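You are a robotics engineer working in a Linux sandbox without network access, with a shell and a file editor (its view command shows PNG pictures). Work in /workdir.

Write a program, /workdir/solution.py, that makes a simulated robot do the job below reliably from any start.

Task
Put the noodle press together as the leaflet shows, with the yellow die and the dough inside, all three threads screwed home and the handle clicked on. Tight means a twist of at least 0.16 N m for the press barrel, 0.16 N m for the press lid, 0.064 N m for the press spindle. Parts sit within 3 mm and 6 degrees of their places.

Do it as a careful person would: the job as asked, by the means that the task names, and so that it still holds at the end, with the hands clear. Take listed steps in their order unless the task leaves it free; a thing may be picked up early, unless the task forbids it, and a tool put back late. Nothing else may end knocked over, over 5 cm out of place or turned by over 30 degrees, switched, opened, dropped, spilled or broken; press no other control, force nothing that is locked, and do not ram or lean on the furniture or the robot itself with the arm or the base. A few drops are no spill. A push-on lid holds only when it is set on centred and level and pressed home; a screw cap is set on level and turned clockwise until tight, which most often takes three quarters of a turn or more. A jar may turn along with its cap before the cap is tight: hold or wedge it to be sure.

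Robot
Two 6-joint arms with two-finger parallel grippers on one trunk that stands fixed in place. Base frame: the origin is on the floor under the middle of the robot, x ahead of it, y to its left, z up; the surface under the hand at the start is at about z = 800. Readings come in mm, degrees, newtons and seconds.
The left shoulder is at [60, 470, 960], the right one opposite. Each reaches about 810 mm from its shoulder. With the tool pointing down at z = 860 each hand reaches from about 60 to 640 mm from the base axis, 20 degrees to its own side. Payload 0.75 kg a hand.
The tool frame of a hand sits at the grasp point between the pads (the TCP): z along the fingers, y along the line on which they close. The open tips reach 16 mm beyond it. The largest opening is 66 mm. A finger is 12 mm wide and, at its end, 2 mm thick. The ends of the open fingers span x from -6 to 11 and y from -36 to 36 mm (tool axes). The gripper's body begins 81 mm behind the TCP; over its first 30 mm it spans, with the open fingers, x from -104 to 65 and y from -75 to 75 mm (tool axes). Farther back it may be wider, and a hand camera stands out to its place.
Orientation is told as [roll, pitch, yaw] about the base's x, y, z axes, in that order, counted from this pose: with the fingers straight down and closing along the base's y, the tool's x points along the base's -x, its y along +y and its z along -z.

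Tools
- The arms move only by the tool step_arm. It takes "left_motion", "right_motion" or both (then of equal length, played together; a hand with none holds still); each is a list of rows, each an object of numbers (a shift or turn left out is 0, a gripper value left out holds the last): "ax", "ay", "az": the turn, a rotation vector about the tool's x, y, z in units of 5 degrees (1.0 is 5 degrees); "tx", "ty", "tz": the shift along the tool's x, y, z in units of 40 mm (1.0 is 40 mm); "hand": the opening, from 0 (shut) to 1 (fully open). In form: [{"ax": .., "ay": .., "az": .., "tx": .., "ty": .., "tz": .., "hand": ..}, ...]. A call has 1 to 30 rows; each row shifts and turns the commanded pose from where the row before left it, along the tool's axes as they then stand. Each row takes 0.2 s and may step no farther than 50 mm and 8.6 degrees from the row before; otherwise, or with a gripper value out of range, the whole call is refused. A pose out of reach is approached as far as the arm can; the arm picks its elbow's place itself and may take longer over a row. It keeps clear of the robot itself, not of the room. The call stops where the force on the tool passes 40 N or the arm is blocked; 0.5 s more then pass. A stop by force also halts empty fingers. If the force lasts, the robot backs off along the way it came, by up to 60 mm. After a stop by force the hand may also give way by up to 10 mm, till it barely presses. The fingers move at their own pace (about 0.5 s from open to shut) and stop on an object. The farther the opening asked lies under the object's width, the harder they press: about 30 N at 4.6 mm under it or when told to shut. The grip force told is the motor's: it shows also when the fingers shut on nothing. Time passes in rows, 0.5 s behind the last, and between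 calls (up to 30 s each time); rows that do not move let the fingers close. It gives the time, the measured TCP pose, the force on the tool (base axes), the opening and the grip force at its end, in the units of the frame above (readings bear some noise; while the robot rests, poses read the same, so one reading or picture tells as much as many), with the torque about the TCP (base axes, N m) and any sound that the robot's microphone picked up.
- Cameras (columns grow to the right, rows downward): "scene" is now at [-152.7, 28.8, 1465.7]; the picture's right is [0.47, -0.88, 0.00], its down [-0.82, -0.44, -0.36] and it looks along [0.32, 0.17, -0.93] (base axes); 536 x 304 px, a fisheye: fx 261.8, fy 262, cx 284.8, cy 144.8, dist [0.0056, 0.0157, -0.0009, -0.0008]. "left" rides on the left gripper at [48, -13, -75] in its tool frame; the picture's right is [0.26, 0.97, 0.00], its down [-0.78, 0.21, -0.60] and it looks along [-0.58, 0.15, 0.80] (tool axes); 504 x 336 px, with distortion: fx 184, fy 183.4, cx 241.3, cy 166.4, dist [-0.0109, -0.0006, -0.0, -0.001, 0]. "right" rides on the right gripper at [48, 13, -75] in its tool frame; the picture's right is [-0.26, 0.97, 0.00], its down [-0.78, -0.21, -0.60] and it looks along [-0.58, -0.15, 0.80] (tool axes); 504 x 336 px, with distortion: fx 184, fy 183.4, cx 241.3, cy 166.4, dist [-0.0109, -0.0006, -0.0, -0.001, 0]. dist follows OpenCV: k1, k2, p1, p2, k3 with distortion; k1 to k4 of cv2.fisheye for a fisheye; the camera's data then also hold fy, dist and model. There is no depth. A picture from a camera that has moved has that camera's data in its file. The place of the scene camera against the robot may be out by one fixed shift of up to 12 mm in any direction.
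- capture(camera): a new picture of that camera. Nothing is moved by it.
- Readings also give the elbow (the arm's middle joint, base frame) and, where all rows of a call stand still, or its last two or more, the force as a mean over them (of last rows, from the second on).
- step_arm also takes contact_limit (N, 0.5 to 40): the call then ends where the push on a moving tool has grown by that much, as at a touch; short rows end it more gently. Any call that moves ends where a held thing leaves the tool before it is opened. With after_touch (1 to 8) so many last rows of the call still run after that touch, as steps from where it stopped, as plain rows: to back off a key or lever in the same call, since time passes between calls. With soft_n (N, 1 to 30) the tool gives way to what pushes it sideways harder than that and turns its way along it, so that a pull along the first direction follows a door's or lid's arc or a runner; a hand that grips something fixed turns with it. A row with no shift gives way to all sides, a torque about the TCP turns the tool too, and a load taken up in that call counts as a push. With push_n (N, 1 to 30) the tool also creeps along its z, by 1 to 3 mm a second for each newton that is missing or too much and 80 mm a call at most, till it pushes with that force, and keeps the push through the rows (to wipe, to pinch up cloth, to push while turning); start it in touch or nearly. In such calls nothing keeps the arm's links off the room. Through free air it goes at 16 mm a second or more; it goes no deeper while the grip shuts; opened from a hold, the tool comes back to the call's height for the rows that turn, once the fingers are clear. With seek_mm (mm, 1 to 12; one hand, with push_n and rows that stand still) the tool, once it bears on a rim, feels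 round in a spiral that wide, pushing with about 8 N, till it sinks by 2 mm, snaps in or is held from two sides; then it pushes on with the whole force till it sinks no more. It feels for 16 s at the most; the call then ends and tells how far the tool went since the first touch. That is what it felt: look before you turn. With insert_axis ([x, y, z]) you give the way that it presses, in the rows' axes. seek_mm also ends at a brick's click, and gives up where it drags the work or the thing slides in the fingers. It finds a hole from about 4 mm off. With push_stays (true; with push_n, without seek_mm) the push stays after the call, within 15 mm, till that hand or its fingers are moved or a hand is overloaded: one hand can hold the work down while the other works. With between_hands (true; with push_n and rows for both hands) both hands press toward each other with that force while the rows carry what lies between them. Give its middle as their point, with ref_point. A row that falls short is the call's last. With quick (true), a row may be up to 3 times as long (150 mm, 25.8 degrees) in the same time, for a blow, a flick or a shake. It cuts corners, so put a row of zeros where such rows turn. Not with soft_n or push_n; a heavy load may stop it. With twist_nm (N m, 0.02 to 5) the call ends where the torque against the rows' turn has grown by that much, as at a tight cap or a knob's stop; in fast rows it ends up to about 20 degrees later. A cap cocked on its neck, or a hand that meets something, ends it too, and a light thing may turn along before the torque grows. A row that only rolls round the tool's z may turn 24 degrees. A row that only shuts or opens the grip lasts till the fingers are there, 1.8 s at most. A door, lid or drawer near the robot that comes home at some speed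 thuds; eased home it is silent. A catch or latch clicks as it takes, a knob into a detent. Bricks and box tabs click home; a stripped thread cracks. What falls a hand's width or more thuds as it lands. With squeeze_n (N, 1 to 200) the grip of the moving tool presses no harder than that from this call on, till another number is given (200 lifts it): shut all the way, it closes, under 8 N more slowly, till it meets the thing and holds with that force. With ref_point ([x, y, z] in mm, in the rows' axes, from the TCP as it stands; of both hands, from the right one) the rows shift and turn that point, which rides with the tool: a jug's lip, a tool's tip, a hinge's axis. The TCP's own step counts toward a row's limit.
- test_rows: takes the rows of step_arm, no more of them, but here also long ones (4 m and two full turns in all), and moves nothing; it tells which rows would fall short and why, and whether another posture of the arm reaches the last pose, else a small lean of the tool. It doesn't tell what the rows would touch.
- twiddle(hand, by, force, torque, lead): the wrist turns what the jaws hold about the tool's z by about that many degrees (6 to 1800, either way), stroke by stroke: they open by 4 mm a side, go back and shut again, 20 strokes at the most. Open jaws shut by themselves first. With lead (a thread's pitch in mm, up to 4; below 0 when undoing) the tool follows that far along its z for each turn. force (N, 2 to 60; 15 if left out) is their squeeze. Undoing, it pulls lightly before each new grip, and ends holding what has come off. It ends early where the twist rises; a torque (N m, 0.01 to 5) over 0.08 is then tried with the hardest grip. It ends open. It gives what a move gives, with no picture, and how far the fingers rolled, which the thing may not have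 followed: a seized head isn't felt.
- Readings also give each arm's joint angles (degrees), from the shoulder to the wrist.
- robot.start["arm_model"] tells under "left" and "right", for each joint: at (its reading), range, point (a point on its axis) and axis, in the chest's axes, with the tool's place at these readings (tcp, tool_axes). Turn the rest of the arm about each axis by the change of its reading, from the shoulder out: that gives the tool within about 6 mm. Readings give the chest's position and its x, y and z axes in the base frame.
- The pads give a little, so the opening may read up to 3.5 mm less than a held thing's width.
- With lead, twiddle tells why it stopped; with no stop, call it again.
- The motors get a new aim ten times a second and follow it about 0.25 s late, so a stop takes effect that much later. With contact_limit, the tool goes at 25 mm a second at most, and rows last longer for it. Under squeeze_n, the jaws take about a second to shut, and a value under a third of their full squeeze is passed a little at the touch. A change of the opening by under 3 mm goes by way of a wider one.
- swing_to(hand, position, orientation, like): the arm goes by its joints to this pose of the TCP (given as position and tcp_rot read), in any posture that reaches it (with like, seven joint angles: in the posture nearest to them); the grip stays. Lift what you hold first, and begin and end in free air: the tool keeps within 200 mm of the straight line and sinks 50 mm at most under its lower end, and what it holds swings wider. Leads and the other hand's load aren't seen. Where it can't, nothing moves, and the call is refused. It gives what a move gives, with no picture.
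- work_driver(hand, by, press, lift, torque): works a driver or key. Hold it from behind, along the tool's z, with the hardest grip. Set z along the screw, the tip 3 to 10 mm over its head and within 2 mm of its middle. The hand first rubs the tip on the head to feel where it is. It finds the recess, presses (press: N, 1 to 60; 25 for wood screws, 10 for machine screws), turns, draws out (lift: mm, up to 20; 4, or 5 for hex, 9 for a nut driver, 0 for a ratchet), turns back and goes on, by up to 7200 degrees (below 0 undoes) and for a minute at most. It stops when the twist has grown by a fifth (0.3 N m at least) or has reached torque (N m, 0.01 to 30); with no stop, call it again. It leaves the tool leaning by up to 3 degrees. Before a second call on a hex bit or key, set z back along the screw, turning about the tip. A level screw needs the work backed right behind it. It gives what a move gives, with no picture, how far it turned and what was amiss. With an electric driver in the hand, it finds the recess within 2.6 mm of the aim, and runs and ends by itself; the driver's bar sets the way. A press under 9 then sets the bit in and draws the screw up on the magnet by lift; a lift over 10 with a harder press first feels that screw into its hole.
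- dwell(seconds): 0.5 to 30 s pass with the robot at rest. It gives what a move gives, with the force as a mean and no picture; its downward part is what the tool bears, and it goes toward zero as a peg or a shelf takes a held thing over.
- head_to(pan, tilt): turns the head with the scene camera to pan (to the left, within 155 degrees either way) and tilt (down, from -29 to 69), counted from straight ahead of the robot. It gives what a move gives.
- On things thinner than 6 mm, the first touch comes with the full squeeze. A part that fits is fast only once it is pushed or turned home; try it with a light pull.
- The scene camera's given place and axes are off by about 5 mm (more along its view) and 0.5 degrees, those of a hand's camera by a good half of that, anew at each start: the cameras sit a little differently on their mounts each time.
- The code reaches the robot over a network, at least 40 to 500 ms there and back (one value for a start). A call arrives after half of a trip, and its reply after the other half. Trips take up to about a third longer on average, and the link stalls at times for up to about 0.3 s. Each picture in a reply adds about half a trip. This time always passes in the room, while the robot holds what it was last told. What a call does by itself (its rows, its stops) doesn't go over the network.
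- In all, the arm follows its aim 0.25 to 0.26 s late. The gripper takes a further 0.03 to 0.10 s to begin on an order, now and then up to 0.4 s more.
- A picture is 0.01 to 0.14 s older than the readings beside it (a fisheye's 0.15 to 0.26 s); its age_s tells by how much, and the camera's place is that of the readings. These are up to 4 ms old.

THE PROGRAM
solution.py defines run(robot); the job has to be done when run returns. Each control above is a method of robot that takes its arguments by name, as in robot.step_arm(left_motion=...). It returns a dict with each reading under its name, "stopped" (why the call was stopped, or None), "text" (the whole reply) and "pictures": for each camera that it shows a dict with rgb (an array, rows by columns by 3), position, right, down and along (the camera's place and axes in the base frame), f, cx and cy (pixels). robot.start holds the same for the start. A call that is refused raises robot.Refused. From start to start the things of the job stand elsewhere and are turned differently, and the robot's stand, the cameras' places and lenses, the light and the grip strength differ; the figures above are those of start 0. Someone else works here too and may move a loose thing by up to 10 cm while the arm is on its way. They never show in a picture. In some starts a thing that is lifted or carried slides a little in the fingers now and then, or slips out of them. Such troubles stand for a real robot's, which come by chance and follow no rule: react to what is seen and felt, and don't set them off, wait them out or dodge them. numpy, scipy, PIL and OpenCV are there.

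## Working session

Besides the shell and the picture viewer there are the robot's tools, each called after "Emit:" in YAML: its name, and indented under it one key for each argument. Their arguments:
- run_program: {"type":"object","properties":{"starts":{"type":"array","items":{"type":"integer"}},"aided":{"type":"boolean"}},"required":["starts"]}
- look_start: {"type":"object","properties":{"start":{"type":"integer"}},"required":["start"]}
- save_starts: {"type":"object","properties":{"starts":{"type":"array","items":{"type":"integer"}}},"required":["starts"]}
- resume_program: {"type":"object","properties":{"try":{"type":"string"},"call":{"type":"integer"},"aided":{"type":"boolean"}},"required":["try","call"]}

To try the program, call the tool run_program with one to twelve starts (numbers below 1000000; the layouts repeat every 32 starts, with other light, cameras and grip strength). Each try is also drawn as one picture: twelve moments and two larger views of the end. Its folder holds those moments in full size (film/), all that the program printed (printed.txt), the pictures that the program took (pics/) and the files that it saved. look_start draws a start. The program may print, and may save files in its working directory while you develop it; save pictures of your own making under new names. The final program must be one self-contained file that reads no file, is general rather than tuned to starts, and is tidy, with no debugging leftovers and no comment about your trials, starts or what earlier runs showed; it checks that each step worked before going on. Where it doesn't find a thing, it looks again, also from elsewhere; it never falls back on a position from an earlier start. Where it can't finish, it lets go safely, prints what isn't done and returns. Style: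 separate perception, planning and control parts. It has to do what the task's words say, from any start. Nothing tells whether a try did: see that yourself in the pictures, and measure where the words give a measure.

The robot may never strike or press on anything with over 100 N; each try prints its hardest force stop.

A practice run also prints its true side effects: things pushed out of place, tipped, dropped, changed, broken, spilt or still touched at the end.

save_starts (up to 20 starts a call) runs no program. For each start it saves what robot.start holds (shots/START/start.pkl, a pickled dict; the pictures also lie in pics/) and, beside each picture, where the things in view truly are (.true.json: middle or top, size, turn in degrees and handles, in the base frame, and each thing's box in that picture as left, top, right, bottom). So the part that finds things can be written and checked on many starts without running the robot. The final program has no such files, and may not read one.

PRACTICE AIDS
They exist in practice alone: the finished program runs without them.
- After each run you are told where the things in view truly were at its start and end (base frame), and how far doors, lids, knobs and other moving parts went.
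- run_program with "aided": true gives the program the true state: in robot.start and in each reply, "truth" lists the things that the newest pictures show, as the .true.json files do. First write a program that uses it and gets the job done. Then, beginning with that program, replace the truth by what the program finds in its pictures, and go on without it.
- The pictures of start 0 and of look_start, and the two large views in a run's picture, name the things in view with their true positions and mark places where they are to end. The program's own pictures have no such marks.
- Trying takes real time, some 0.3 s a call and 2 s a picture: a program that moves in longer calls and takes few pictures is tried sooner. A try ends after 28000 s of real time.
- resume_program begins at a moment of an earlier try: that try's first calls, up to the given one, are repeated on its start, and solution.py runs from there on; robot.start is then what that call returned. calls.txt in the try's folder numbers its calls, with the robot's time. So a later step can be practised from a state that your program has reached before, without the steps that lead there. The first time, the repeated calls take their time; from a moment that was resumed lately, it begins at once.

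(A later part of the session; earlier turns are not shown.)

```bash
cd /workdir && wc -l src/*.py dev/*.py && cat src/a_geometry.py src/b_models.py
```

```text
   281 src/a_geometry.py
   228 src/b_models.py
   478 src/c_vision.py
   173 src/d_scene.py
   363 src/e_planning.py
   326 src/f_control.py
   316 src/g_job.py
     5 dev/build.py
    32 dev/cal0.py
    20 dev/col0.py
    16 dev/crop.py
    17 dev/data.py
    17 dev/det0.py
    32 dev/det1.py
    22 dev/det2.py
    87 dev/dl.py
    11 dev/ed.py
    29 dev/fing.py
    38 dev/fing2.py
    75 dev/fit0.py
    40 dev/fitshape.py
    31 dev/geo0.py
    49 dev/geo1.py
   178 dev/lib.py
    25 dev/map0.py
    18 dev/mont.py
    25 dev/sh.py
    18 dev/show.py
    15 dev/t1.py
    11 dev/t2.py
    13 dev/t3.py
    13 dev/t4.py
    17 dev/t5.py
    16 dev/t6.py
    14 dev/tab.py
    95 dev/trace.py
    20 dev/v0.py
  3164 total
"""Puts the noodle press together: die, barrel, dough, piston, lid, spindle, handle.

The file has five parts: geometry, models of the things, perception, planning and control,
followed by the job itself. Lengths are in mm, angles in degrees, poses are 4 x 4 matrices.
"""
from copy import copy
from dataclasses import dataclass, field
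from functools import cached_property, lru_cache
from itertools import islice, product

import cv2
import numpy as np
from scipy.optimize import least_squares
from scipy.spatial import ConvexHull
from scipy.spatial.transform import Rotation

# ======================================================================================
# Geometry
# ======================================================================================

X, Y, Z = np.eye(3)


def unit(v):
    v = np.asarray(v, float)
    return v / np.maximum(np.linalg.norm(v, axis=-1, keepdims=True), 1e-12)


def norm(v):
    return float(np.linalg.norm(v))


def ramp(values, low, high):
    return np.clip((values - low) / (high - low), 0, 1)


def rot(vector):
    """Rotation matrix of a rotation vector."""
    return cv2.Rodrigues(np.radians(np.asarray(vector, float)))[0]


def rotvec(matrix):
    return Rotation.from_matrix(matrix[:3, :3]).as_rotvec(degrees=True)


def pose(position=(0, 0, 0), rotation=None):
    out = np.eye(4)
    out[:3, 3] = position
    if rotation is not None:
        out[:3, :3] = rotation[:3, :3]
    return out


def shift(x=0.0, y=0.0, z=0.0):
    return pose((x, y, z))


def turn(axis, angle):
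    return pose(rotation=rot(np.asarray(axis, float) * angle))


def inv(t):
    return pose(-t[:3, :3].T @ t[:3, 3], t[:3, :3].T)


def apply(t, points):
    return np.asarray(points, float) @ t[:3, :3].T + t[:3, 3]


def nudge(t, step):
    """The pose moved by a shift and a rotation vector, both in its own axes."""
    return t @ pose(step[:3], rot(step[3:]))


def offset(a, b):
    """The step that nudges pose a into pose b."""
    d = inv(a) @ b
    return np.concatenate([d[:3, 3], rotvec(d)])


def angle_between(a, b):
    return float(np.degrees(np.arctan2(norm(np.cross(a, b)), np.dot(a, b))))


def swing(a, b):
    """The shortest rotation that takes direction a to direction b."""
    axis = np.cross(a, b)
    if norm(axis) < 1e-9:
        axis = np.cross(a, X if abs(a[0]) < 0.9 else Y)
    return rot(unit(axis) * angle_between(a, b))


def heading(v):
    return float(np.degrees(np.arctan2(v[1], v[0])))


def wrap(angle, period=360.0):
    return (angle + period / 2) % period - period / 2


def tilt(t):
    return angle_between(t[:3, 2], Z)


def about(point, rotation):
    """The motion that turns about a point."""
    return pose(point, rotation) @ pose(-np.asarray(point))


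class Solid:
    """A convex prism along its own z: a cylinder (with a bore and rounded rims, if any) or an extruded polygon."""

    def __init__(self, colour, z0, z1, radius=0.0, bore=0.0, polygon=None, frame=None, ribs=False, fillet=0.0):
        self.colour, self.z0, self.z1, self.radius, self.bore, self.fillet = colour, z0, z1, radius, bore, fillet
        self.frame = np.eye(4) if frame is None else frame
        self.to_own = inv(self.frame)
        self.ribs = ribs
        self.polygon = None if polygon is None else np.array(polygon, float)
        if polygon is not None:
            self.sides = np.roll(self.polygon, -1, 0) - self.polygon
            self.normals = unit(self.sides[:, ::-1] * [1, -1])
            self.levels = (self.normals * self.polygon).sum(1)

    @cached_property
    def ball(self):
        """The middle and the radius of a sphere round the solid."""
        across = self.radius or np.linalg.norm(self.polygon, axis=1).max()
        return apply(self.frame, Z * (self.z0 + self.z1) / 2), np.hypot(across, (self.z1 - self.z0) / 2)

    def _loop(self, spacing, radius):
        """Points round the cross-section, and the outward normals there."""
        if self.polygon is None:
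            count = max(10, int(2 * np.pi * radius / spacing))
            angles = np.arange(count) * 2 * np.pi / count
            normals = np.column_stack([np.cos(angles), np.sin(angles)])
            return normals * radius, normals
        lengths = np.linalg.norm(self.sides, axis=1)
        ends = np.cumsum(lengths)
        along = np.arange(spacing / 2, ends[-1], spacing)
        side = np.searchsorted(ends, along)
        share = 1 - (ends[side] - along) / lengths[side]
        return self.polygon[side] + self.sides[side] * share[:, None], self.normals[side]

    def edges(self, eye, spacing):
        """Edge samples as seen from the eye: points, tangents, ways off the solid, and shifts due to rounding."""
        eye = apply(self.to_own, eye)
        found = []
        for radius, side in ((self.radius, 1), (self.bore, -1))[:2 if self.bore else 1]:
            xy, normals = self._loop(spacing, radius)
            flat = np.zeros(len(xy))
            tangents = np.column_stack([-normals[:, 1], normals[:, 0], flat])
            for z, up in ((self.z0, -1), (self.z1, 1)):
                points = np.column_stack([xy, flat + z])
                outward = np.column_stack([side * normals, flat + (up if side > 0 else 0)])
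                rounding = np.zeros_like(points)
                if self.fillet and side > 0:
                    across = unit(np.cross(tangents, points - eye))
                    share = (across * outward).sum(1, keepdims=True)
                    rounding = self.fillet * (np.where(np.abs(share) > 1, across * np.sign(share), unit(outward)) - outward)
                found.append((points, tangents, outward, rounding))
        if self.polygon is not None:
            corners = self.polygon if self.ribs else []
            outward = unit(self.normals + np.roll(self.normals, 1, 0))
        elif norm(eye[:2]) > self.radius:
            spread = np.arccos(self.radius / norm(eye[:2]))
            angles = np.arctan2(eye[1], eye[0]) + np.array([spread, -spread])
            outward = np.column_stack([np.cos(angles), np.sin(angles)])
            corners = outward * self.radius
        else:
            corners = outward = []
        length = self.z1 - self.z0 - 2 * self.fillet
        count = max(1, int(length / spacing))
        ladder = np.outer(self.z0 + self.fillet + (np.arange(count) + 0.5) * length / count, Z)
        for corner, out in zip(corners, outward):
            found.append((ladder + [*corner, 0], 0 * ladder + Z, 0 * ladder + [*out, 0], 0 * ladder))
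        points, *directions = (np.concatenate(column) for column in zip(*found))
        return apply(self.frame, points), *(direction @ self.frame[:3, :3].T for direction in directions)

    def entry(self, eye, points, margin=0.0, hollow=False):
        """Where the rays from the eye through the points enter (1 is at the point; inf is a miss)."""
        eye = apply(self.to_own, eye)
        rays = apply(self.to_own, points) - eye
        normals, levels = np.array([Z, -Z]), np.array([self.z1, -self.z0])
        if self.polygon is not None:
            normals = np.vstack([normals, np.c_[self.normals, np.zeros(len(self.normals))]])
            levels = np.concatenate([levels, self.levels])
        slope = rays @ normals.T
        slope[np.abs(slope) < 1e-9] = 1e-9
        cross = (levels + margin - normals @ eye) / slope
        near = np.maximum(np.where(slope < 0, cross, 0).max(1), 0)
        far = np.where(slope > 0, cross, np.inf).min(1)
        if self.polygon is None:
            a = np.maximum((rays[:, :2] ** 2).sum(1), 1e-9)
            middle = -(rays[:, :2] @ eye[:2]) / a
            outer, inner = (np.sqrt(np.maximum(middle ** 2 - (eye[:2] @ eye[:2] - radius ** 2) / a, 0))
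                            for radius in (self.radius + margin, self.bore))
            near, far = np.maximum(near, middle - outer), np.minimum(far, middle + outer)
            if hollow:
                near = np.where(np.abs(near - middle) < inner, middle + inner, near)
        return np.where(near < far, near, np.inf)

    def distance(self, points):
        """Signed distance of the points from the solid (exact enough near it)."""
        own = apply(self.to_own, points)
        if self.polygon is None:
            radial = np.hypot(own[:, 0], own[:, 1])
            across = np.maximum(radial - self.radius, self.bore - radial if self.bore else -np.inf)
        else:
            across = (own[:, :2] @ self.normals.T - self.levels).max(1)
        along = np.maximum(own[:, 2] - self.z1, self.z0 - own[:, 2])
        return np.where((across > 0) & (along > 0), np.hypot(across, along), np.maximum(across, along))

    def skin(self, spacing):
        """Points on the side faces and the ends."""
        xy, _ = self._loop(spacing, self.radius)
        middle = xy.mean(0)
        heights = np.linspace(self.z0, self.z1, max(2, int((self.z1 - self.z0) / spacing) + 1))
        layers = [np.c_[xy, np.full(len(xy), z)] for z in heights]
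        layers += [np.c_[(xy[::2] + middle) / 2, np.full(len(xy[::2]), z)] for z in (self.z0, self.z1)]
        return apply(self.frame, np.vstack(layers))

    def moved(self, t):
        return Solid(self.colour, self.z0, self.z1, self.radius, self.bore, self.polygon, t @ self.frame, self.ribs,
                     self.fillet)


class Hull:
    """The convex hull of some points."""

    def __init__(self, corners):
        self.corners = np.array(corners, float)
        hull = ConvexHull(self.corners)
        self.faces = hull.simplices
        self.planes = np.unique(hull.equations.round(5), axis=0)

    @property
    def ball(self):
        middle = self.corners.mean(0)
        return middle, np.linalg.norm(self.corners - middle, axis=1).max()

    def entry(self, eye, points, margin=0.0, hollow=False):
        slope = (points - eye) @ self.planes[:, :3].T
        slope[np.abs(slope) < 1e-9] = 1e-9
        cross = (margin - self.planes @ np.r_[eye, 1]) / slope
        near = np.where(slope < 0, cross, 0).max(1).clip(0)
        return np.where(near < np.where(slope > 0, cross, np.inf).min(1), near, np.inf)

    def distance(self, points):
        return (points @ self.planes[:, :3].T + self.planes[:, 3]).max(1)

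    def skin(self, spacing):
        points = [self.corners]
        for face in self.corners[self.faces]:
            count = int(np.ceil(np.linalg.norm(face - np.roll(face, 1, 0), axis=1).max() / spacing))
            shares = [(i, j, count - i - j) for i in range(count + 1) for j in range(count + 1 - i)]
            points.append(np.array(shares) / count @ face)
        points = np.vstack(points)
        return points[np.sort(np.unique(np.round(points / spacing), axis=0, return_index=True)[1])]

    def moved(self, t):
        other = copy(self)
        other.corners, other.planes = apply(t, self.corners), self.planes @ inv(t)
        return other


def box(x0, x1, y0, y1, z0, z1):
    return Hull([(x, y, z) for x in (x0, x1) for y in (y0, y1) for z in (z0, z1)])


def placed(solids, t):
    return [solid.moved(t) for solid in solids]


def rectangle(x0, x1, y0, y1):
    return [(x0, y0), (x1, y0), (x1, y1), (x0, y1)]


def rounded_rectangle(half_x, half_y, corner):
    return [((half_x - corner) * sx + corner * np.cos(a), (half_y - corner) * sy + corner * np.sin(a))
            for k, (sx, sy) in enumerate([(1, 1), (-1, 1), (-1, -1), (1, -1)])
            for a in np.radians(90 * k + np.array([0, 30, 60, 90]))]


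# ======================================================================================
# Models of the things and of the robot
# ======================================================================================

COUNTER = 800.0
BOARD = 10.0        # the thickness of the boards
DOWN = pose(rotation=np.diag([-1.0, 1.0, -1.0]))
PINCH = shift(1, 0, 11)     # where the fingertips bear, in the tool's frame
SIDEWAYS = pose(rotation=np.array([Y, Z, X]).T)
LEG = [(-72, 0), (72, 0), (72, 8), (30, 62), (-30, 62), (-72, 8)]


@dataclass(frozen=True, eq=False)
class Grip:
    """A way to hold a part: the tool's pose in the part's frame, and the width between the fingers."""
    tool: np.ndarray
    width: float
    cost: float


def grips(height, width, leans, rise=0.0, frame=np.eye(4), cost=0.0):
    """Grips across the axis at a height, the tool leaning from the axis; a leaning one sits higher by rise."""
    return [Grip(frame @ shift(z=height + rise * ramp(abs(lean), 0, 45)) @ turn(Y, -lean) @ DOWN @ inv(PINCH), width,
                 cost + abs(lean) / 90 + 0.4 * (lean < 0)) for lean in leans]


@dataclass(frozen=True, eq=False)
class Part:
    """A thing on the counter. It stands on z = 0; a part of the press has its axis along z, the way it goes in."""
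    name: str
    solids: list
    sure: float             # the score from which a fit to the pictures is believed
    tilts: tuple = (0,)     # at which it may come to rest
    turns: float = 0.0      # the range of turns about its axis that look different
    grips: list = ()        # the first is the plain one from above

    @cached_property
    def skin(self):
        return np.vstack([solid.skin(max(7, solid.ball[1] / 8)) for solid in self.solids])

    @cached_property
    def height(self):
        return self.skin[:, 2].max()

    def middle(self, where):
        return apply(where, Z * self.height / 2)

    def upended(self, where):
        return where @ shift(z=self.height) @ turn(X, 180)

    def lowest(self, where):
        return apply(where, self.skin)[:, 2].min()

    def resting(self, tilted, bearing=0.0):
        """The pose in which it rests on z = 0 with its middle over the origin."""
        where = turn(Z, bearing) @ turn(X, tilted) @ shift(z=-self.height / 2)
        return shift(z=-self.lowest(where)) @ where

    @cached_property
    def postures(self):
        """Resting poses, close enough together to find any other from."""
        radius = np.linalg.norm(self.skin - Z * self.height / 2, axis=1).max()
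        found = []
        for angle in self.tilts:
            span = 360 if angle % 180 else self.turns
            count = np.radians(span) * radius / 9 * (1 if self.turns else np.sin(np.radians(angle)))
            bearings = np.linspace(-span / 2, span / 2, max(1, round(count)), endpoint=False)
            found += [self.resting(angle, bearing) for bearing in bearings]
        return found


LEANS = (0, 15, 30, 40, 50, 60, -15, -30, -45)
STEEP = (75, 90, -60, -90)
BACKWARDS = (125, 140, -135)

STAND = Part("stand", [Solid("red", 62, 70, polygon=rounded_rectangle(85, 40, 12)),
                       Solid("red", 69.6, 83.6, polygon=LEG, frame=SIDEWAYS, ribs=True),
                       Solid("red", -83.6, -69.6, polygon=LEG, frame=SIDEWAYS, ribs=True),
                       Solid("steel", 70, 82, 21.7, bore=16.1)],
             0.55, turns=180, grips=grips(79.5, 43.4, (0, 15, 30), rise=3))
DIE = Part("die", [Solid("yellow", 0, 6.5, 15), Solid("yellow", 6.5, 16, 22, fillet=0.4)],
           0.55, (0, 24, 90, 156, 180), grips=grips(14.5, 44, LEANS) + grips(12, 44, STEEP + BACKWARDS))
BARREL = Part("barrel", [Solid("steel", 0, 88.5, 25.6, bore=22.7), Solid("steel", 88.5, 100, 25.6, bore=22.7)],
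              0.5, (0, 12, 90), grips=grips(78, 51.2, LEANS + STEEP, rise=-14))
DOUGH = Part("dough", [Solid("beige", 0, 49.5, 20.5, fillet=3)],
             0.45, (0, 22, 48, 70, 90), grips=grips(43, 41, LEANS + STEEP, rise=-4))
PISTON = Part("piston", [Solid("black", 0, 11, 22, fillet=0.5), Solid("black", 11, 23, 11, fillet=0.5)],
              0.4, (0, 21, 90, 138, 180),
              grips=grips(20, 22, LEANS, rise=2.5) + grips(7, 44, STEEP + BACKWARDS + (45, -45), cost=1))
LID = Part("lid", [Solid("red", 0, 17.5, 29.6), Solid("red", 17.5, 31.5, 13, bore=6.3)],
           0.45, (0, 15, 90, 140, 180),
           grips=grips(27.5, 26, LEANS, rise=3) + grips(10, 59.2, STEEP + BACKWARDS + (45, -45), cost=1))
SPINDLE = Part("spindle", [Solid("steel", 0, 62, 5.7), Solid("steel", 62, 78, 13), Solid("steel", 78, 92, 4.7)],
               0.36, (0, 84), grips=grips(69, 26, LEANS + STEEP, rise=1.5))
HANDLE = Part("handle", [Solid("black", 0, 32, 12, fillet=0.5),
                         Solid("brown", -56.5, 56.5, 8, frame=shift(z=23.5) @ SIDEWAYS, fillet=3.5)],
              0.38, (0, 90, 180), turns=180,
              grips=grips(20, 24, LEANS + BACKWARDS, rise=2) + [
                  grip for roll, flip in product((-90, 90), (0, 180))
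                  for grip in grips(2, 16, (0, 30), frame=shift(26, 0, 23.5) @ turn(X, roll) @ turn(Z, flip), cost=1.5)])
PARTS = (DIE, LID, HANDLE, BARREL, DOUGH, PISTON, SPINDLE)      # the plainest to see first

LEAFLET = Part("leaflet", [Solid("white", -210, 210, polygon=face, frame=turn(Z, -90) @ SIDEWAYS, ribs=True)
                           for face in (rectangle(-96, 96, 0, 1), [(-96, 0), (-95, 0), (39, 265), (38, 265)])],
               0.4, turns=30)
HOLDER = Part("holder", [Solid("white", 0, 30, 12, bore=6)], 0.3)


@dataclass(frozen=True)
class Step:
    """A step of the leaflet. Levels are those of the part's foot over the counter."""
    part: Part
    rim: float              # where it may first touch the press
    rest: float             # where it rests once it is set on
    home: float             # where it ends
    leeway: float           # by how much it may be higher than rest and still count as set on
    twist: float = 0.0      # N m, for a thread
    pitch: float = 0.0

    @property
    def inside(self):
        """Whether the part goes into the barrel."""
        return self.rim - self.rest > 20

    @property
    def hover(self):
        """The level at which it is lined up; a part that goes inside is hard to tell from the barrel's mouth near it."""
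        return self.rim + (36 if self.inside else 20)

    def entered(self, where, within):
        """Whether a part at that pose in the stand's frame has gone on; where its level cannot tell, it has to be centred."""
        return where[2, 3] < self.rest + self.leeway and (self.rest + self.leeway < self.rim or norm(where[:2, 3]) < within)

    def holds(self, fit):
        """Whether a fit in the stand's frame shows the part set on: centred, upright and low enough."""
        middle = self.part.middle(fit.pose)
        return (fit.score > 0.25 and norm(middle[:2]) < 4 and tilt(fit.pose) < 8
                and self.home - 5 < fit.pose[2, 3] < self.rest + min(self.leeway, 5) + 1)


STEPS = (Step(DIE, 82, 76, 76, 3),
         Step(BARREL, 92, 79, 70, 4, twist=0.22, pitch=3),
         Step(DOUGH, 170, 92, 92, 60),
         Step(PISTON, 170, 142, 142, 20),
         Step(LID, 170, 167, 158, 3, twist=0.22, pitch=3),
         Step(SPINDLE, 189, 187, 167, 4.5, twist=0.1, pitch=4),
         Step(HANDLE, 259, 250, 245, 6))
HANDHOLDS = {STAND: STAND.grips, BARREL: grips(28, 51.2, (0, 15, 30), frame=shift(z=70))}     # for sliding the press

MAX_OPENING = 66.0

# One finger in the tool's frame, with y counted from its inner face, and the rest of the gripper.
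FINGER = [Hull([(8, 0.3, 17.5), (-2, 0.1, 17), (8, 2.3, 16), (-2, 2.3, 16), (17, 24, -30), (18, 4, -30),
                (-26, 6.5, -50), (-22, 22, -50), (17, 30, -50), (18, 6, -50)]),
          Hull([(17, 4, -30), (17, 24, -30), (25, 5, -39), (25, 25, -39), (29, 6, -47), (29, 26, -47),
                (29, 6, -56), (29, 26, -56), (24, 8, -80), (24, 30, -80), (-25, 6.5, -50), (-22, 26, -50),
                (-18, 10, -80), (-18, 30, -80)])]
PALM = [box(-32, 30, -75, 75, -115, -78), box(-108, -32, -24, 24, -148, -90), box(30, 68, -28, 28, -115, -70),
        box(-30, 45, -35, 35, -215, -115)]
# The three edges of a finger that its camera sees against the room.
FINGER_EDGES = [((6.0, 0.4, 17.5), (0.1, 0.2, 17.0), 6), ((-3.4, 0.5, 12.8), (-18.7, 4.7, -30.0), 24),
                ((8.6, 1.9, 14.9), (12.4, 12.5, -6.1), 16)]
BASE_FRONT = 182.0
TRUNK = [box(-300, 125, -560, 560, 700, 900), box(-300, BASE_FRONT, -620, 620, 700, 815)]
MIRROR = np.diag([1.0, -1.0, 1.0, 1.0])


def fingers(opening):
    one = placed(FINGER, shift(y=max(opening, 0) / 2))
    return one + placed(one, MIRROR)


class Arm:
    """Kinematics of one arm as its motors tell them."""

    def __init__(self, side, start):
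        model = start["arm_model"][side]
        points = np.array(model["point"]) + start["chest position"]
        self.shoulder, elbow, wrist = points[1], points[3], points[5]
        self.upper, self.fore = norm(elbow - self.shoulder), norm(wrist - elbow)
        self.hand = norm(np.array(model["tcp"]) + start["chest position"] - wrist)
        self.mirror = np.sign(model["axis"][0][2])
        forward = rot(Z * self.mirror * model["at"][0])[:, 0]
        upper = elbow - self.shoulder
        self.crank = np.degrees(np.arctan2(upper @ forward, upper[2])) - model["at"][1]
        self.low, self.high = np.delete(np.array(model["range"]), 2, axis=0).T

    def links(self, q):
        """The elbow, the wrist and the tool's pose."""
        base = rot(Z * self.mirror * q[0])
        elbow = self.shoulder + base @ rot(Y * (q[1] + self.crank))[:, 2] * self.upper
        fore = base @ rot(Y * (q[1] + q[2]))
        wrist = elbow + fore[:, 2] * self.fore
        tool = fore @ rot(Z * self.mirror * q[3]) @ rot(Y * q[4]) @ rot(Z * self.mirror * q[5])
        return elbow, wrist, pose(wrist + tool[:, 2] * self.hand, tool)

    def forward(self, q):
        return self.links(q)[2]

    def inverse(self, tool):
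        """Joint angles with the elbow up and the forearm least rolled; None beyond the arm's length."""
        wrist = tool[:3, 3] - tool[:3, 2] * self.hand - self.shoulder
        span = norm(wrist)
        if not 120 < span < self.upper + self.fore - 0.5:
            return None
        base = heading(wrist)
        raised = np.degrees(np.arccos((self.upper ** 2 + span ** 2 - self.fore ** 2) / (2 * self.upper * span)))
        bent = np.degrees(np.arccos((span ** 2 - self.upper ** 2 - self.fore ** 2) / (2 * self.upper * self.fore)))
        shoulder, elbow = angle_between(wrist, Z) - raised - self.crank, bent + self.crank
        rest = (rot(Z * base) @ rot(Y * (shoulder + elbow))).T @ tool[:3, :3]
        roll, pitch, spin = heading(rest[:, 2]), angle_between(rest[:, 2], Z), heading([-rest[2, 0], rest[2, 1]])
        if abs(roll) > 90 and pitch < 60:
            roll, pitch, spin = wrap(roll + 180), -pitch, wrap(spin + 180)
        return np.array([self.mirror * base, shoulder, elbow, self.mirror * roll, pitch, self.mirror * spin])

    def room(self, q):
        """How far the joints are from their ends and the elbow from being stretched."""
        return min((q - self.low).min(), (self.high - q).min(), q[2] - self.crank - 12)

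    def loads(self, q):
        """Rough torques of the arm's weight on the shoulder and the elbow (N m)."""
        elbow, wrist, tool = self.links(q)
        ahead = rot(Z * self.mirror * q[0])[:, 0]
        masses = np.array([0.8, 0.8, 0.9]) * 9.81e-3
        levers = np.array([(self.shoulder + elbow) / 2, (elbow + wrist) / 2, wrist + 80 * tool[:3, 2]]) @ ahead
        return np.array([masses @ (levers - self.shoulder @ ahead), masses[1:] @ (levers[1:] - elbow @ ahead)])
```

```bash
cd /workdir && cat src/e_planning.py
```

```text
# ======================================================================================
# Planning
# ======================================================================================

PLENTY = 40.0       # clearances beyond this are not told apart
STANDOFF = 45.0     # from how far back a part is approached


@lru_cache(maxsize=None)
def gripper_skin(opening):
    """Points on the gripper in the tool's frame, densest at the fingertips."""
    blades = fingers(opening)
    tips = np.vstack([blade.skin(4) for blade in blades[::2]])
    return np.vstack([tips[tips[:, 2] > -8]] + [blade.skin(13) for blade in blades] + [part.skin(26) for part in PALM])


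def clearance(points, solids):
    """For each point, how far it is from the solids."""
    gaps = np.full(len(points), 2 * PLENTY)
    low, high = points.min(0), points.max(0)
    for solid in solids:
        middle, radius = solid.ball
        if norm(middle - np.clip(middle, low, high)) < radius + 2 * PLENTY:
            near = ((points - middle) ** 2).sum(1) < (radius + 2 * PLENTY) ** 2
            gaps[near] = np.minimum(gaps[near], solid.distance(points[near]))
    return gaps


def aimed(bearing, lean, spin=0.0):
    """The orientation of a tool that points down, leans towards a bearing and is rolled about itself."""
    return turn(Z, bearing) @ turn(Y, -lean) @ DOWN @ turn(Z, spin)


def cheapest(options, surcharge):
    """Of (cost, option) pairs, the best once a surcharge is added that is slow to work out."""
    best = (np.inf, None)
    for cost, option in sorted(options, key=lambda pair: pair[0]):
        if cost >= best[0]:
            break
        best = min(best, (cost + surcharge(option), option), key=lambda pair: pair[0])
    return best


class Reach:
    """Tells where one arm can go, and by which way."""
    FOREARM = 32.0
    SIGHT = unit([-0.31, 0, 0.95])      # in the tool's frame: the camera looks this way over the fingertips

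    def __init__(self, side, calibration):
        self.side, self.calibration, self.arm = side, calibration, calibration.arms[side]

    def joints(self, tool):
        q = self.calibration.joints(self.side, tool)
        return q if q is not None and self.arm.room(q) > 2 else None

    def strain(self, q):
        """How poorly the arm is placed for fine work: stretched, near a joint's end or with a straight wrist."""
        return (2.0 * ramp(q[2] - self.arm.crank, 50, 12) ** 2 + 1.5 * ramp(self.arm.room(q), 12, 0) ** 2
                + 2.0 * ramp(abs(q[4]), 28, 5) ** 2 + (q[3] / 90) ** 2 + 0.2 * (q[5] / 180) ** 2)

    def effort(self, *tools):
        """The greatest strain on a short way through those poses."""
        postures = []
        for tool in tools:
            postures.append(self.joints(tool))
            if postures[-1] is None or np.abs(postures[-1] - postures[0]).max() > 45:
                return np.inf
        return max(self.strain(q) for q in postures)

    def gap(self, q, opening, obstacles, load=None):
        """The clearance of the forearm, the gripper and its load (points in the tool's frame)."""
        elbow, wrist, tool = self.arm.links(q + self.calibration.errors(self.side, q))
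        skin = gripper_skin(2 * round(opening / 2))
        points = apply(tool, skin if load is None else np.vstack([skin, load]))
        return min(clearance(points, obstacles + TRUNK).min(), PLENTY,
                   clearance(np.linspace(elbow, wrist, 8), obstacles).min() - self.FOREARM)

    def crowding(self, tool, opening, things, floor):
        """The cost of working that near to the things and the floor; farther from the tips, more room is needed."""
        skin = gripper_skin(2 * round(opening / 2))
        points = apply(tool, skin)
        needed = 1.5 + 0.09 * np.linalg.norm(skin[:, ::2] - PINCH[:3:2, 3], axis=1)
        aside = (clearance(points, things + TRUNK) - needed).min()
        above = points[:, 2] - floor(points) - needed
        q = self.joints(tool)
        elbow, wrist, _ = self.arm.links(q + self.calibration.errors(self.side, q))
        forearm = np.linspace(elbow, wrist, 8)
        arm = min(clearance(forearm, things + TRUNK).min(), forearm[:, 2].min() - COUNTER - 28) - self.FOREARM - 12
        if min(aside, above.min(), arm) < 0:
            return np.inf
        return 1.5 * ramp(min(aside, arm), 14, 0) ** 2 + 0.6 * ramp(above[skin[:, 2] < -20].min(), 20, 0) + ramp(above.min(), 3, 0)

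    def between(self, start, goal, pace):
        """Joint readings from start (left out) to goal, the tool moving by about pace in each."""
        travel = norm(self.arm.forward(goal)[:3, 3] - self.arm.forward(start)[:3, 3])
        count = int(np.ceil(max(np.abs(goal - start).max() * 5.4 / pace, travel / pace, 1)))
        return list(np.linspace(start, goal, count + 1)[1:])

    def raised(self, q, height, drawn):
        """Readings with the tool lifted to a height, and drawn in towards the shoulder at least that far."""
        tool = self.calibration.tool(self.side, q)
        inward = unit((self.arm.shoulder - tool[:3, 3]) * [1, 1, 0])
        for further in (0, 15, 30, 60, 100, 150):
            lifted = self.joints(pose(inward * (drawn + further) + Z * max(height - tool[2, 3], 0)) @ tool)
            if lifted is not None and np.abs(lifted - q)[3:].max() < 90:
                return lifted
        return None

    def route(self, start, goal, opening, obstacles, load=None, margin=25.0):
        """Corner postures of the lowest way to the goal that keeps the margin, else of the clearest; or None."""
        ends = [self.calibration.tool(self.side, q)[:3, 3] for q in (start, goal)]
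        end_gaps = [self.gap(q, opening, obstacles, load) for q in (start, goal)]

        def spare(corners, beat):
            least = np.inf
            for a, b in zip([start] + corners, corners):
                for q in self.between(a, b, 25):
                    place = self.calibration.tool(self.side, q)[:3, 3]
                    wanted = min([margin] + [gap - 3 + 0.15 * norm(place - end) for gap, end in zip(end_gaps, ends)])
                    least = min(least, self.gap(q, opening, obstacles, load) - wanted)
                    if least < beat:
                        return least
            return least

        top = max(end[2] for end in ends)
        options = [[goal]]
        for drawn, height in product((0, 90), top + np.array([0, 40, 90, 150, 230])):
            up, down = self.raised(start, height, drawn), self.raised(goal, height, drawn)
            lift, sink = (self.raised(q, min(height, end[2] + 90), 0) for q, end in zip((start, goal), ends))
            options.append([lift, up, down, sink, goal] if drawn else [up, down, goal])
        best, most = None, -0.6 * margin
        for corners in options:
            corners = [q for q in corners if q is not None]
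            if (least := spare(corners, most)) > most:
                best, most = corners, least
                if most >= 0:
                    break
        return best

    def viewpoints(self, target, distance, obstacles, screens, start, earlier=(), slant=33.0):
        """Postures from which the camera sees the target, the best first; earlier lines of sight are shunned."""
        bearing = heading(target - self.arm.shoulder)
        around = target + 12 * np.array([X, -X, Y, -Y])
        options = []
        for swung, lean, spin in product((0, -30, 30, -60, 60), (-15, 0, 15, 30, 45, 60), (0, -50, 50, -100, 100, -150, 150)):
            tool = aimed(bearing + swung, lean, spin)
            sight = tool[:3, :3] @ self.SIGHT
            eye = target - sight * distance
            tool[:3, 3] = eye - tool[:3, :3] @ self.calibration.mounts[self.side][:3, 3]
            q = self.joints(tool)
            if q is not None:
                alike = sum(4 * ramp(angle_between(sight, other), 50, 0) ** 2 for other in earlier)
                hidden = np.mean(np.min([solid.entry(eye, around) for solid in screens] + [np.ones(4)], 0) < 0.9)
                cost = ((angle_between(sight, -Z) - slant) / 18) ** 2 + np.abs(q - start).max() / 150
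                options.append((cost + alike + 12 * hidden + 0.5 * self.strain(q), q))
        for _, q in sorted(options, key=lambda option: option[0]):
            if self.gap(q, MAX_OPENING, obstacles) > 22:
                yield q


@dataclass
class Grasp:
    """A planned pick: the part's pose is turned about its axis so that the grip applies as it stands."""
    side: str
    where: np.ndarray
    grip: Grip

    @property
    def tool(self):
        return self.where @ self.grip.tool

    @property
    def opening(self):
        return min(MAX_OPENING, self.grip.width + 18)


@lru_cache(maxsize=None)
def fits_round(part, grip):
    """Whether the fingers can get to a grip and close on it without meeting the part elsewhere."""
    widths = (grip.width + 2, (grip.width + min(MAX_OPENING, grip.width + 18)) / 2, min(MAX_OPENING, grip.width + 18))
    ways = [(0, width) for width in widths] + [(back, widths[-1]) for back in (8, 16, 28)]
    return all(clearance(apply(grip.tool @ shift(z=-back), gripper_skin(2 * round(width / 2))), part.solids).min() > 0.3
               for back, width in ways)


class Planner:
    """Chooses grasps, the way a part is set on or put down, and the place for the press."""
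    TURNS = [turn(Z, angle) for angle in range(0, 360, 15)]

    def __init__(self, scene, reaches):
        self.scene, self.reaches = scene, reaches
        self.blocked = []       # tool poses that the hand did not get to

    def grasp(self, part, where, further, things=None, sides=("left", "right")):
        """The best grasp and its cost; further(side, grip) is the cost of what follows."""
        things = self.scene.things(part) if things is None else things
        ends = [where] + [part.upended(where)] * (part is DOUGH)
        spins = self.TURNS[::12] if part is HANDLE else self.TURNS
        further = lru_cache(maxsize=None)(further)
        options = []
        for side, end, spin, grip in product(sides, ends, spins, part.grips):
            grasp = Grasp(side, end @ spin, grip)
            tool = grasp.tool
            askew = abs(tool[2, 1])
            if tool[2, 2] > -0.3 or askew > 0.45 or not fits_round(part, grip):
                continue
            effort = self.reaches[side].effort(tool, tool @ shift(z=-STANDOFF), shift(z=20) @ tool)
            shunned = sum(3 for other in self.blocked
                          if norm(other[:3, 3] - tool[:3, 3]) < 25 and abs(other[:3, 1] @ tool[:3, 1]) > 0.85)
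            options.append((grip.cost + 0.6 * effort + 3 * askew + shunned, grasp))

        def surcharge(grasp):
            cost = further(grasp.side, grasp.grip)
            for back, opening, weight in ((0, grasp.opening, 1), (20, grasp.opening, 0), (STANDOFF, MAX_OPENING, 0)):
                if np.isfinite(cost):
                    crowding = self.reaches[grasp.side].crowding(grasp.tool @ shift(z=-back), opening, things,
                                                                 lambda points: self.scene.ground.floor(points, part, where))
                    cost += crowding if weight or np.isinf(crowding) else 0
            return cost

        return cheapest(options, surcharge)

    def placing(self, side, part, tool, width, goals, above):
        """The cost and the best of the goal poses, turned about the vertical, for a part held by that tool pose."""
        reach, things = self.reaches[side], self.scene.things(part)

        def crowding(where):
            if part is HANDLE and clearance(apply(where, part.skin[::4]), things + TRUNK).min() < 12 and where[2, 3] < COUNTER + 50:
                return np.inf
            return reach.crowding(where @ tool, min(width + 8, MAX_OPENING), things,
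                                  lambda points: COUNTER + BOARD * (self.scene.ground.room(points, 1000) < 4))

        @lru_cache(maxsize=None)
        def best_turn(index):
            turned = [about(part.middle(goals[index][1]), spin) @ goals[index][1] for spin in self.TURNS]
            return cheapest([(reach.effort(shift(z=above) @ where @ tool, where @ tool, where @ tool @ shift(z=-20)), where)
                             for where in turned], crowding)

        cost, index = cheapest([(cost, index) for index, (cost, _) in enumerate(goals)], lambda index: best_turn(index)[0])
        return cost, None if index is None else best_turn(index)[1]

    def setting_on(self, side, step, tool, width):
        level = step.rim - 4 if step.part is PISTON else max(step.rest, step.rim - 22)
        return self.placing(side, step.part, tool, width, [(0, self.scene.stand @ shift(z=level))], step.hover - level)

    def lowest_level(self, step, where, tool, width):
        """How deep a part can be brought before the fingers, about to open, come near the press."""
        points = apply(inv(self.scene.stand) @ where @ tool, gripper_skin(2 * round(min(width + 5, MAX_OPENING) / 2)))
        level = step.rim - 4
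        while level > step.rest and clearance(points + Z * (level - 1 + COUNTER - where[2, 3]), self.scene.landmark()).min() > 1.5:
            level -= 1
        return max(level, step.rest)

    def direct(self, step):
        """The best grasp with which a part can be set on at once, and its cost."""
        return self.grasp(step.part, self.scene.places[step.part],
                          lambda side, grip: self.setting_on(side, step, grip.tool, grip.width)[0] + 0.7 * (side == "right"))

    def rests(self, part):
        """Poses on the bare counter from which the left hand can take a part well, with their costs."""
        ground, things, reach = self.scene.ground, self.scene.things(part), self.reaches["left"]
        radius = 30 if part is HANDLE else np.hypot(*part.skin[:, :2].T).max()
        spots = np.array(tiles((max(ground.edge + 35, BASE_FRONT + 60), 600), (-160, 640), 16, COUNTER))
        spots = spots[ground.room(spots) > radius + 10]
        free = np.min([clearance(spots + Z * height, things) for height in (5, 35, 66)], 0) - (57 if part is HANDLE else radius)
        options = []
        for spot, gap in zip(spots[free > 15], free[free > 15]):
            tool = pose(spot + Z * part.grips[0].tool[2, 3], aimed(heading(spot - reach.arm.shoulder), 0))
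            cost = 0.6 * reach.effort(tool @ shift(z=-STANDOFF)) + ramp(gap, 50, 15) + ramp(spot[0] - ground.edge, 110, 35)
            options.append((cost + norm(spot - self.scene.stand[:3, 3]) / 500, spot))
        chosen = []
        for cost, spot in sorted(options, key=lambda option: option[0]):
            if np.isfinite(cost) and all(norm(spot - other) > 45 for _, other in chosen):
                chosen.append((cost, spot))
        return chosen[:14]

    def putting_down(self, side, part, tool, width, rests):
        """The cost and the pose for putting a held part down: upright if it can be, else tipped or on its side."""
        across = unit(tool[:3, 1] * [1, 1, 0])
        tipping = np.degrees(np.arctan2(np.hypot(*part.skin[part.skin[:, 2] < 1, :2].T).max(), part.height / 2))
        goals = []
        for angle in (0, 15, -15, 30, -30, 45, -45, 90, -90, 135, -135, 180):
            posture = turn(across, angle) @ shift(z=-part.height / 2)
            posture = shift(z=-part.lowest(posture)) @ posture
            cost = abs(angle) / 12 if abs(angle) < tipping - 8 else 5 if abs(angle) == 90 else 9
            if -0.3 > (posture @ tool)[2, 2]:
                goals += [(cost + more, pose(spot) @ posture) for more, spot in rests[:14 if angle == 0 else 4]]
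        return self.placing(side, part, tool, width, goals, 30)

    def relay(self, part):
        """The best grasp for bringing a part to a better place, and its cost."""
        rests = self.rests(part)
        return self.grasp(part, self.scene.places[part],
                          lambda side, grip: self.putting_down(side, part, grip.tool, grip.width, rests)[0])

    def turning(self, step, level):
        """The cost and the grasp for turning a part on the press from above; a slight lean spares a stretched arm."""
        plain, reach = step.part.grips[0], self.reaches["left"]
        grip = Grip(pose(plain.tool[2, 3] * Z, plain.tool), plain.width, 0)
        seat = self.scene.stand @ shift(z=level)
        pinch = apply(seat @ grip.tool, PINCH[2, 3] * Z)
        sideways = np.cross(unit((pinch - reach.arm.shoulder) * [1, 1, 0]), Z)
        options = []
        for lean, spin in product((0, 2, 4, 6), self.TURNS):
            where = about(pinch, rot(sideways * lean)) @ seat @ spin
            tool = where @ grip.tool
            options.append((reach.effort(tool, shift(z=8) @ tool) + 0.25 * lean, Grasp("left", where, grip)))
        return min(options, key=lambda option: option[0])

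    def pressing(self, top):
        """The cost, and the hand and its pose, for pressing on a spot with the shut fingertips."""
        options = []
        for (side, reach), lean, spin in product(self.reaches.items(), (0, 10, 20, 30, 40), (0, 90, -90)):
            tool = pose(top[:3, 3], aimed(heading(top[:3, 3] - reach.arm.shoulder), lean, spin)) @ shift(-3, 0, -17)
            options.append((reach.effort(tool, shift(z=35) @ tool) + lean / 30 + 0.5 * (side == "right"), (side, tool)))
        return min(options, key=lambda option: option[0])

    def site_cost(self, places):
        """How poorly the arms can work on a press that stands at those places."""
        spans = {}
        for side, step, lean in (("left", STEPS[-2], 0), ("right", STEPS[-1], 50)):
            arm, tool = self.reaches[side].arm, step.part.grips[0].tool
            ahead = np.linalg.norm(places[..., :2] - arm.shoulder[:2], axis=-1) - arm.hand * np.sin(np.radians(lean))
            up = COUNTER + step.rim + tool[2, 3] + arm.hand * np.cos(np.radians(lean)) - arm.shoulder[2]
            spans[side] = np.hypot(ahead, up) - arm.upper - arm.fore
        return (2.5 * ramp(spans["left"], -50, -5) ** 2 + 10 * ramp(spans["left"], -5, 100)
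                + 1.5 * ramp(spans["right"], -45, -5) ** 2 + 4 * ramp(places[..., 0], 290, 240))

    def dragging(self, handhold):
        """A grasp on the press and a free way to slide it to where the arms work clearly better on it, or None."""
        stand, ground, others = self.scene.stand, self.scene.ground, self.scene.others(*self.scene.fitted)
        ways = np.array(tiles((-180, 60), (-60, 220), 5, 0))
        costs = self.site_cost(stand[:3, 3] + ways) - self.site_cost(stand[:3, 3]) + np.linalg.norm(ways, axis=1) / 200
        ways, costs = ways[costs < -1], costs[costs < -1]
        feet = STAND.skin[STAND.skin[:, 2] < 1]
        overhang = 22.0 * (np.abs(feet[:, 1]) > 40)
        feet, skin = apply(stand, feet), apply(stand, STAND.skin[::2])
        shares = np.linspace(0, 1, 9)
        rooms = ground.room(feet + shares[:, None, None, None] * ways[:, None], overhang).min(2)
        free = (rooms >= np.minimum(rooms[0], 6)).all(0)
        costs += ramp(ground.room(feet + ways[:, None]).min(1), 8, -16)
        outline = box(-85, 85, -72, 72, 0, 300).moved(stand)
        loose = np.vstack([apply(where, part.skin[::3]) for part, where in self.scene.places.items()] + [0 * Z])

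        @lru_cache(maxsize=None)
        def best_grasp(index):
            gaps = [clearance(skin + share * ways[index], others).min() for share in shares]
            apart, apart_now = (outline.distance(loose - way).min() for way in (ways[index], 0))
            if min(gaps) < min(gaps[0], 8) or apart < min(apart_now, 15):
                return np.inf, None
            options = []
            for (side, reach), spin, grip in product(self.reaches.items(), self.TURNS[::2], HANDHOLDS[handhold]):
                grasp = Grasp(side, stand @ spin, grip)
                effort = reach.effort(grasp.tool, grasp.tool @ shift(z=-STANDOFF), pose(1.2 * ways[index]) @ grasp.tool)
                options.append((0.3 * (grip.cost + effort) + 1.5 * ramp(apart, 45, 15), grasp))
            return cheapest(options, lambda grasp: 0.3 * sum(
                self.reaches[grasp.side].crowding(pose(way) @ grasp.tool, grasp.opening, others, lambda points: COUNTER)
                for way in (0 * Z, ways[index])))

        cost, index = cheapest(list(zip(costs[free], np.flatnonzero(free))), lambda index: best_grasp(index)[0])
        return (best_grasp(index)[1], ways[index]) if cost < -0.5 else None
```

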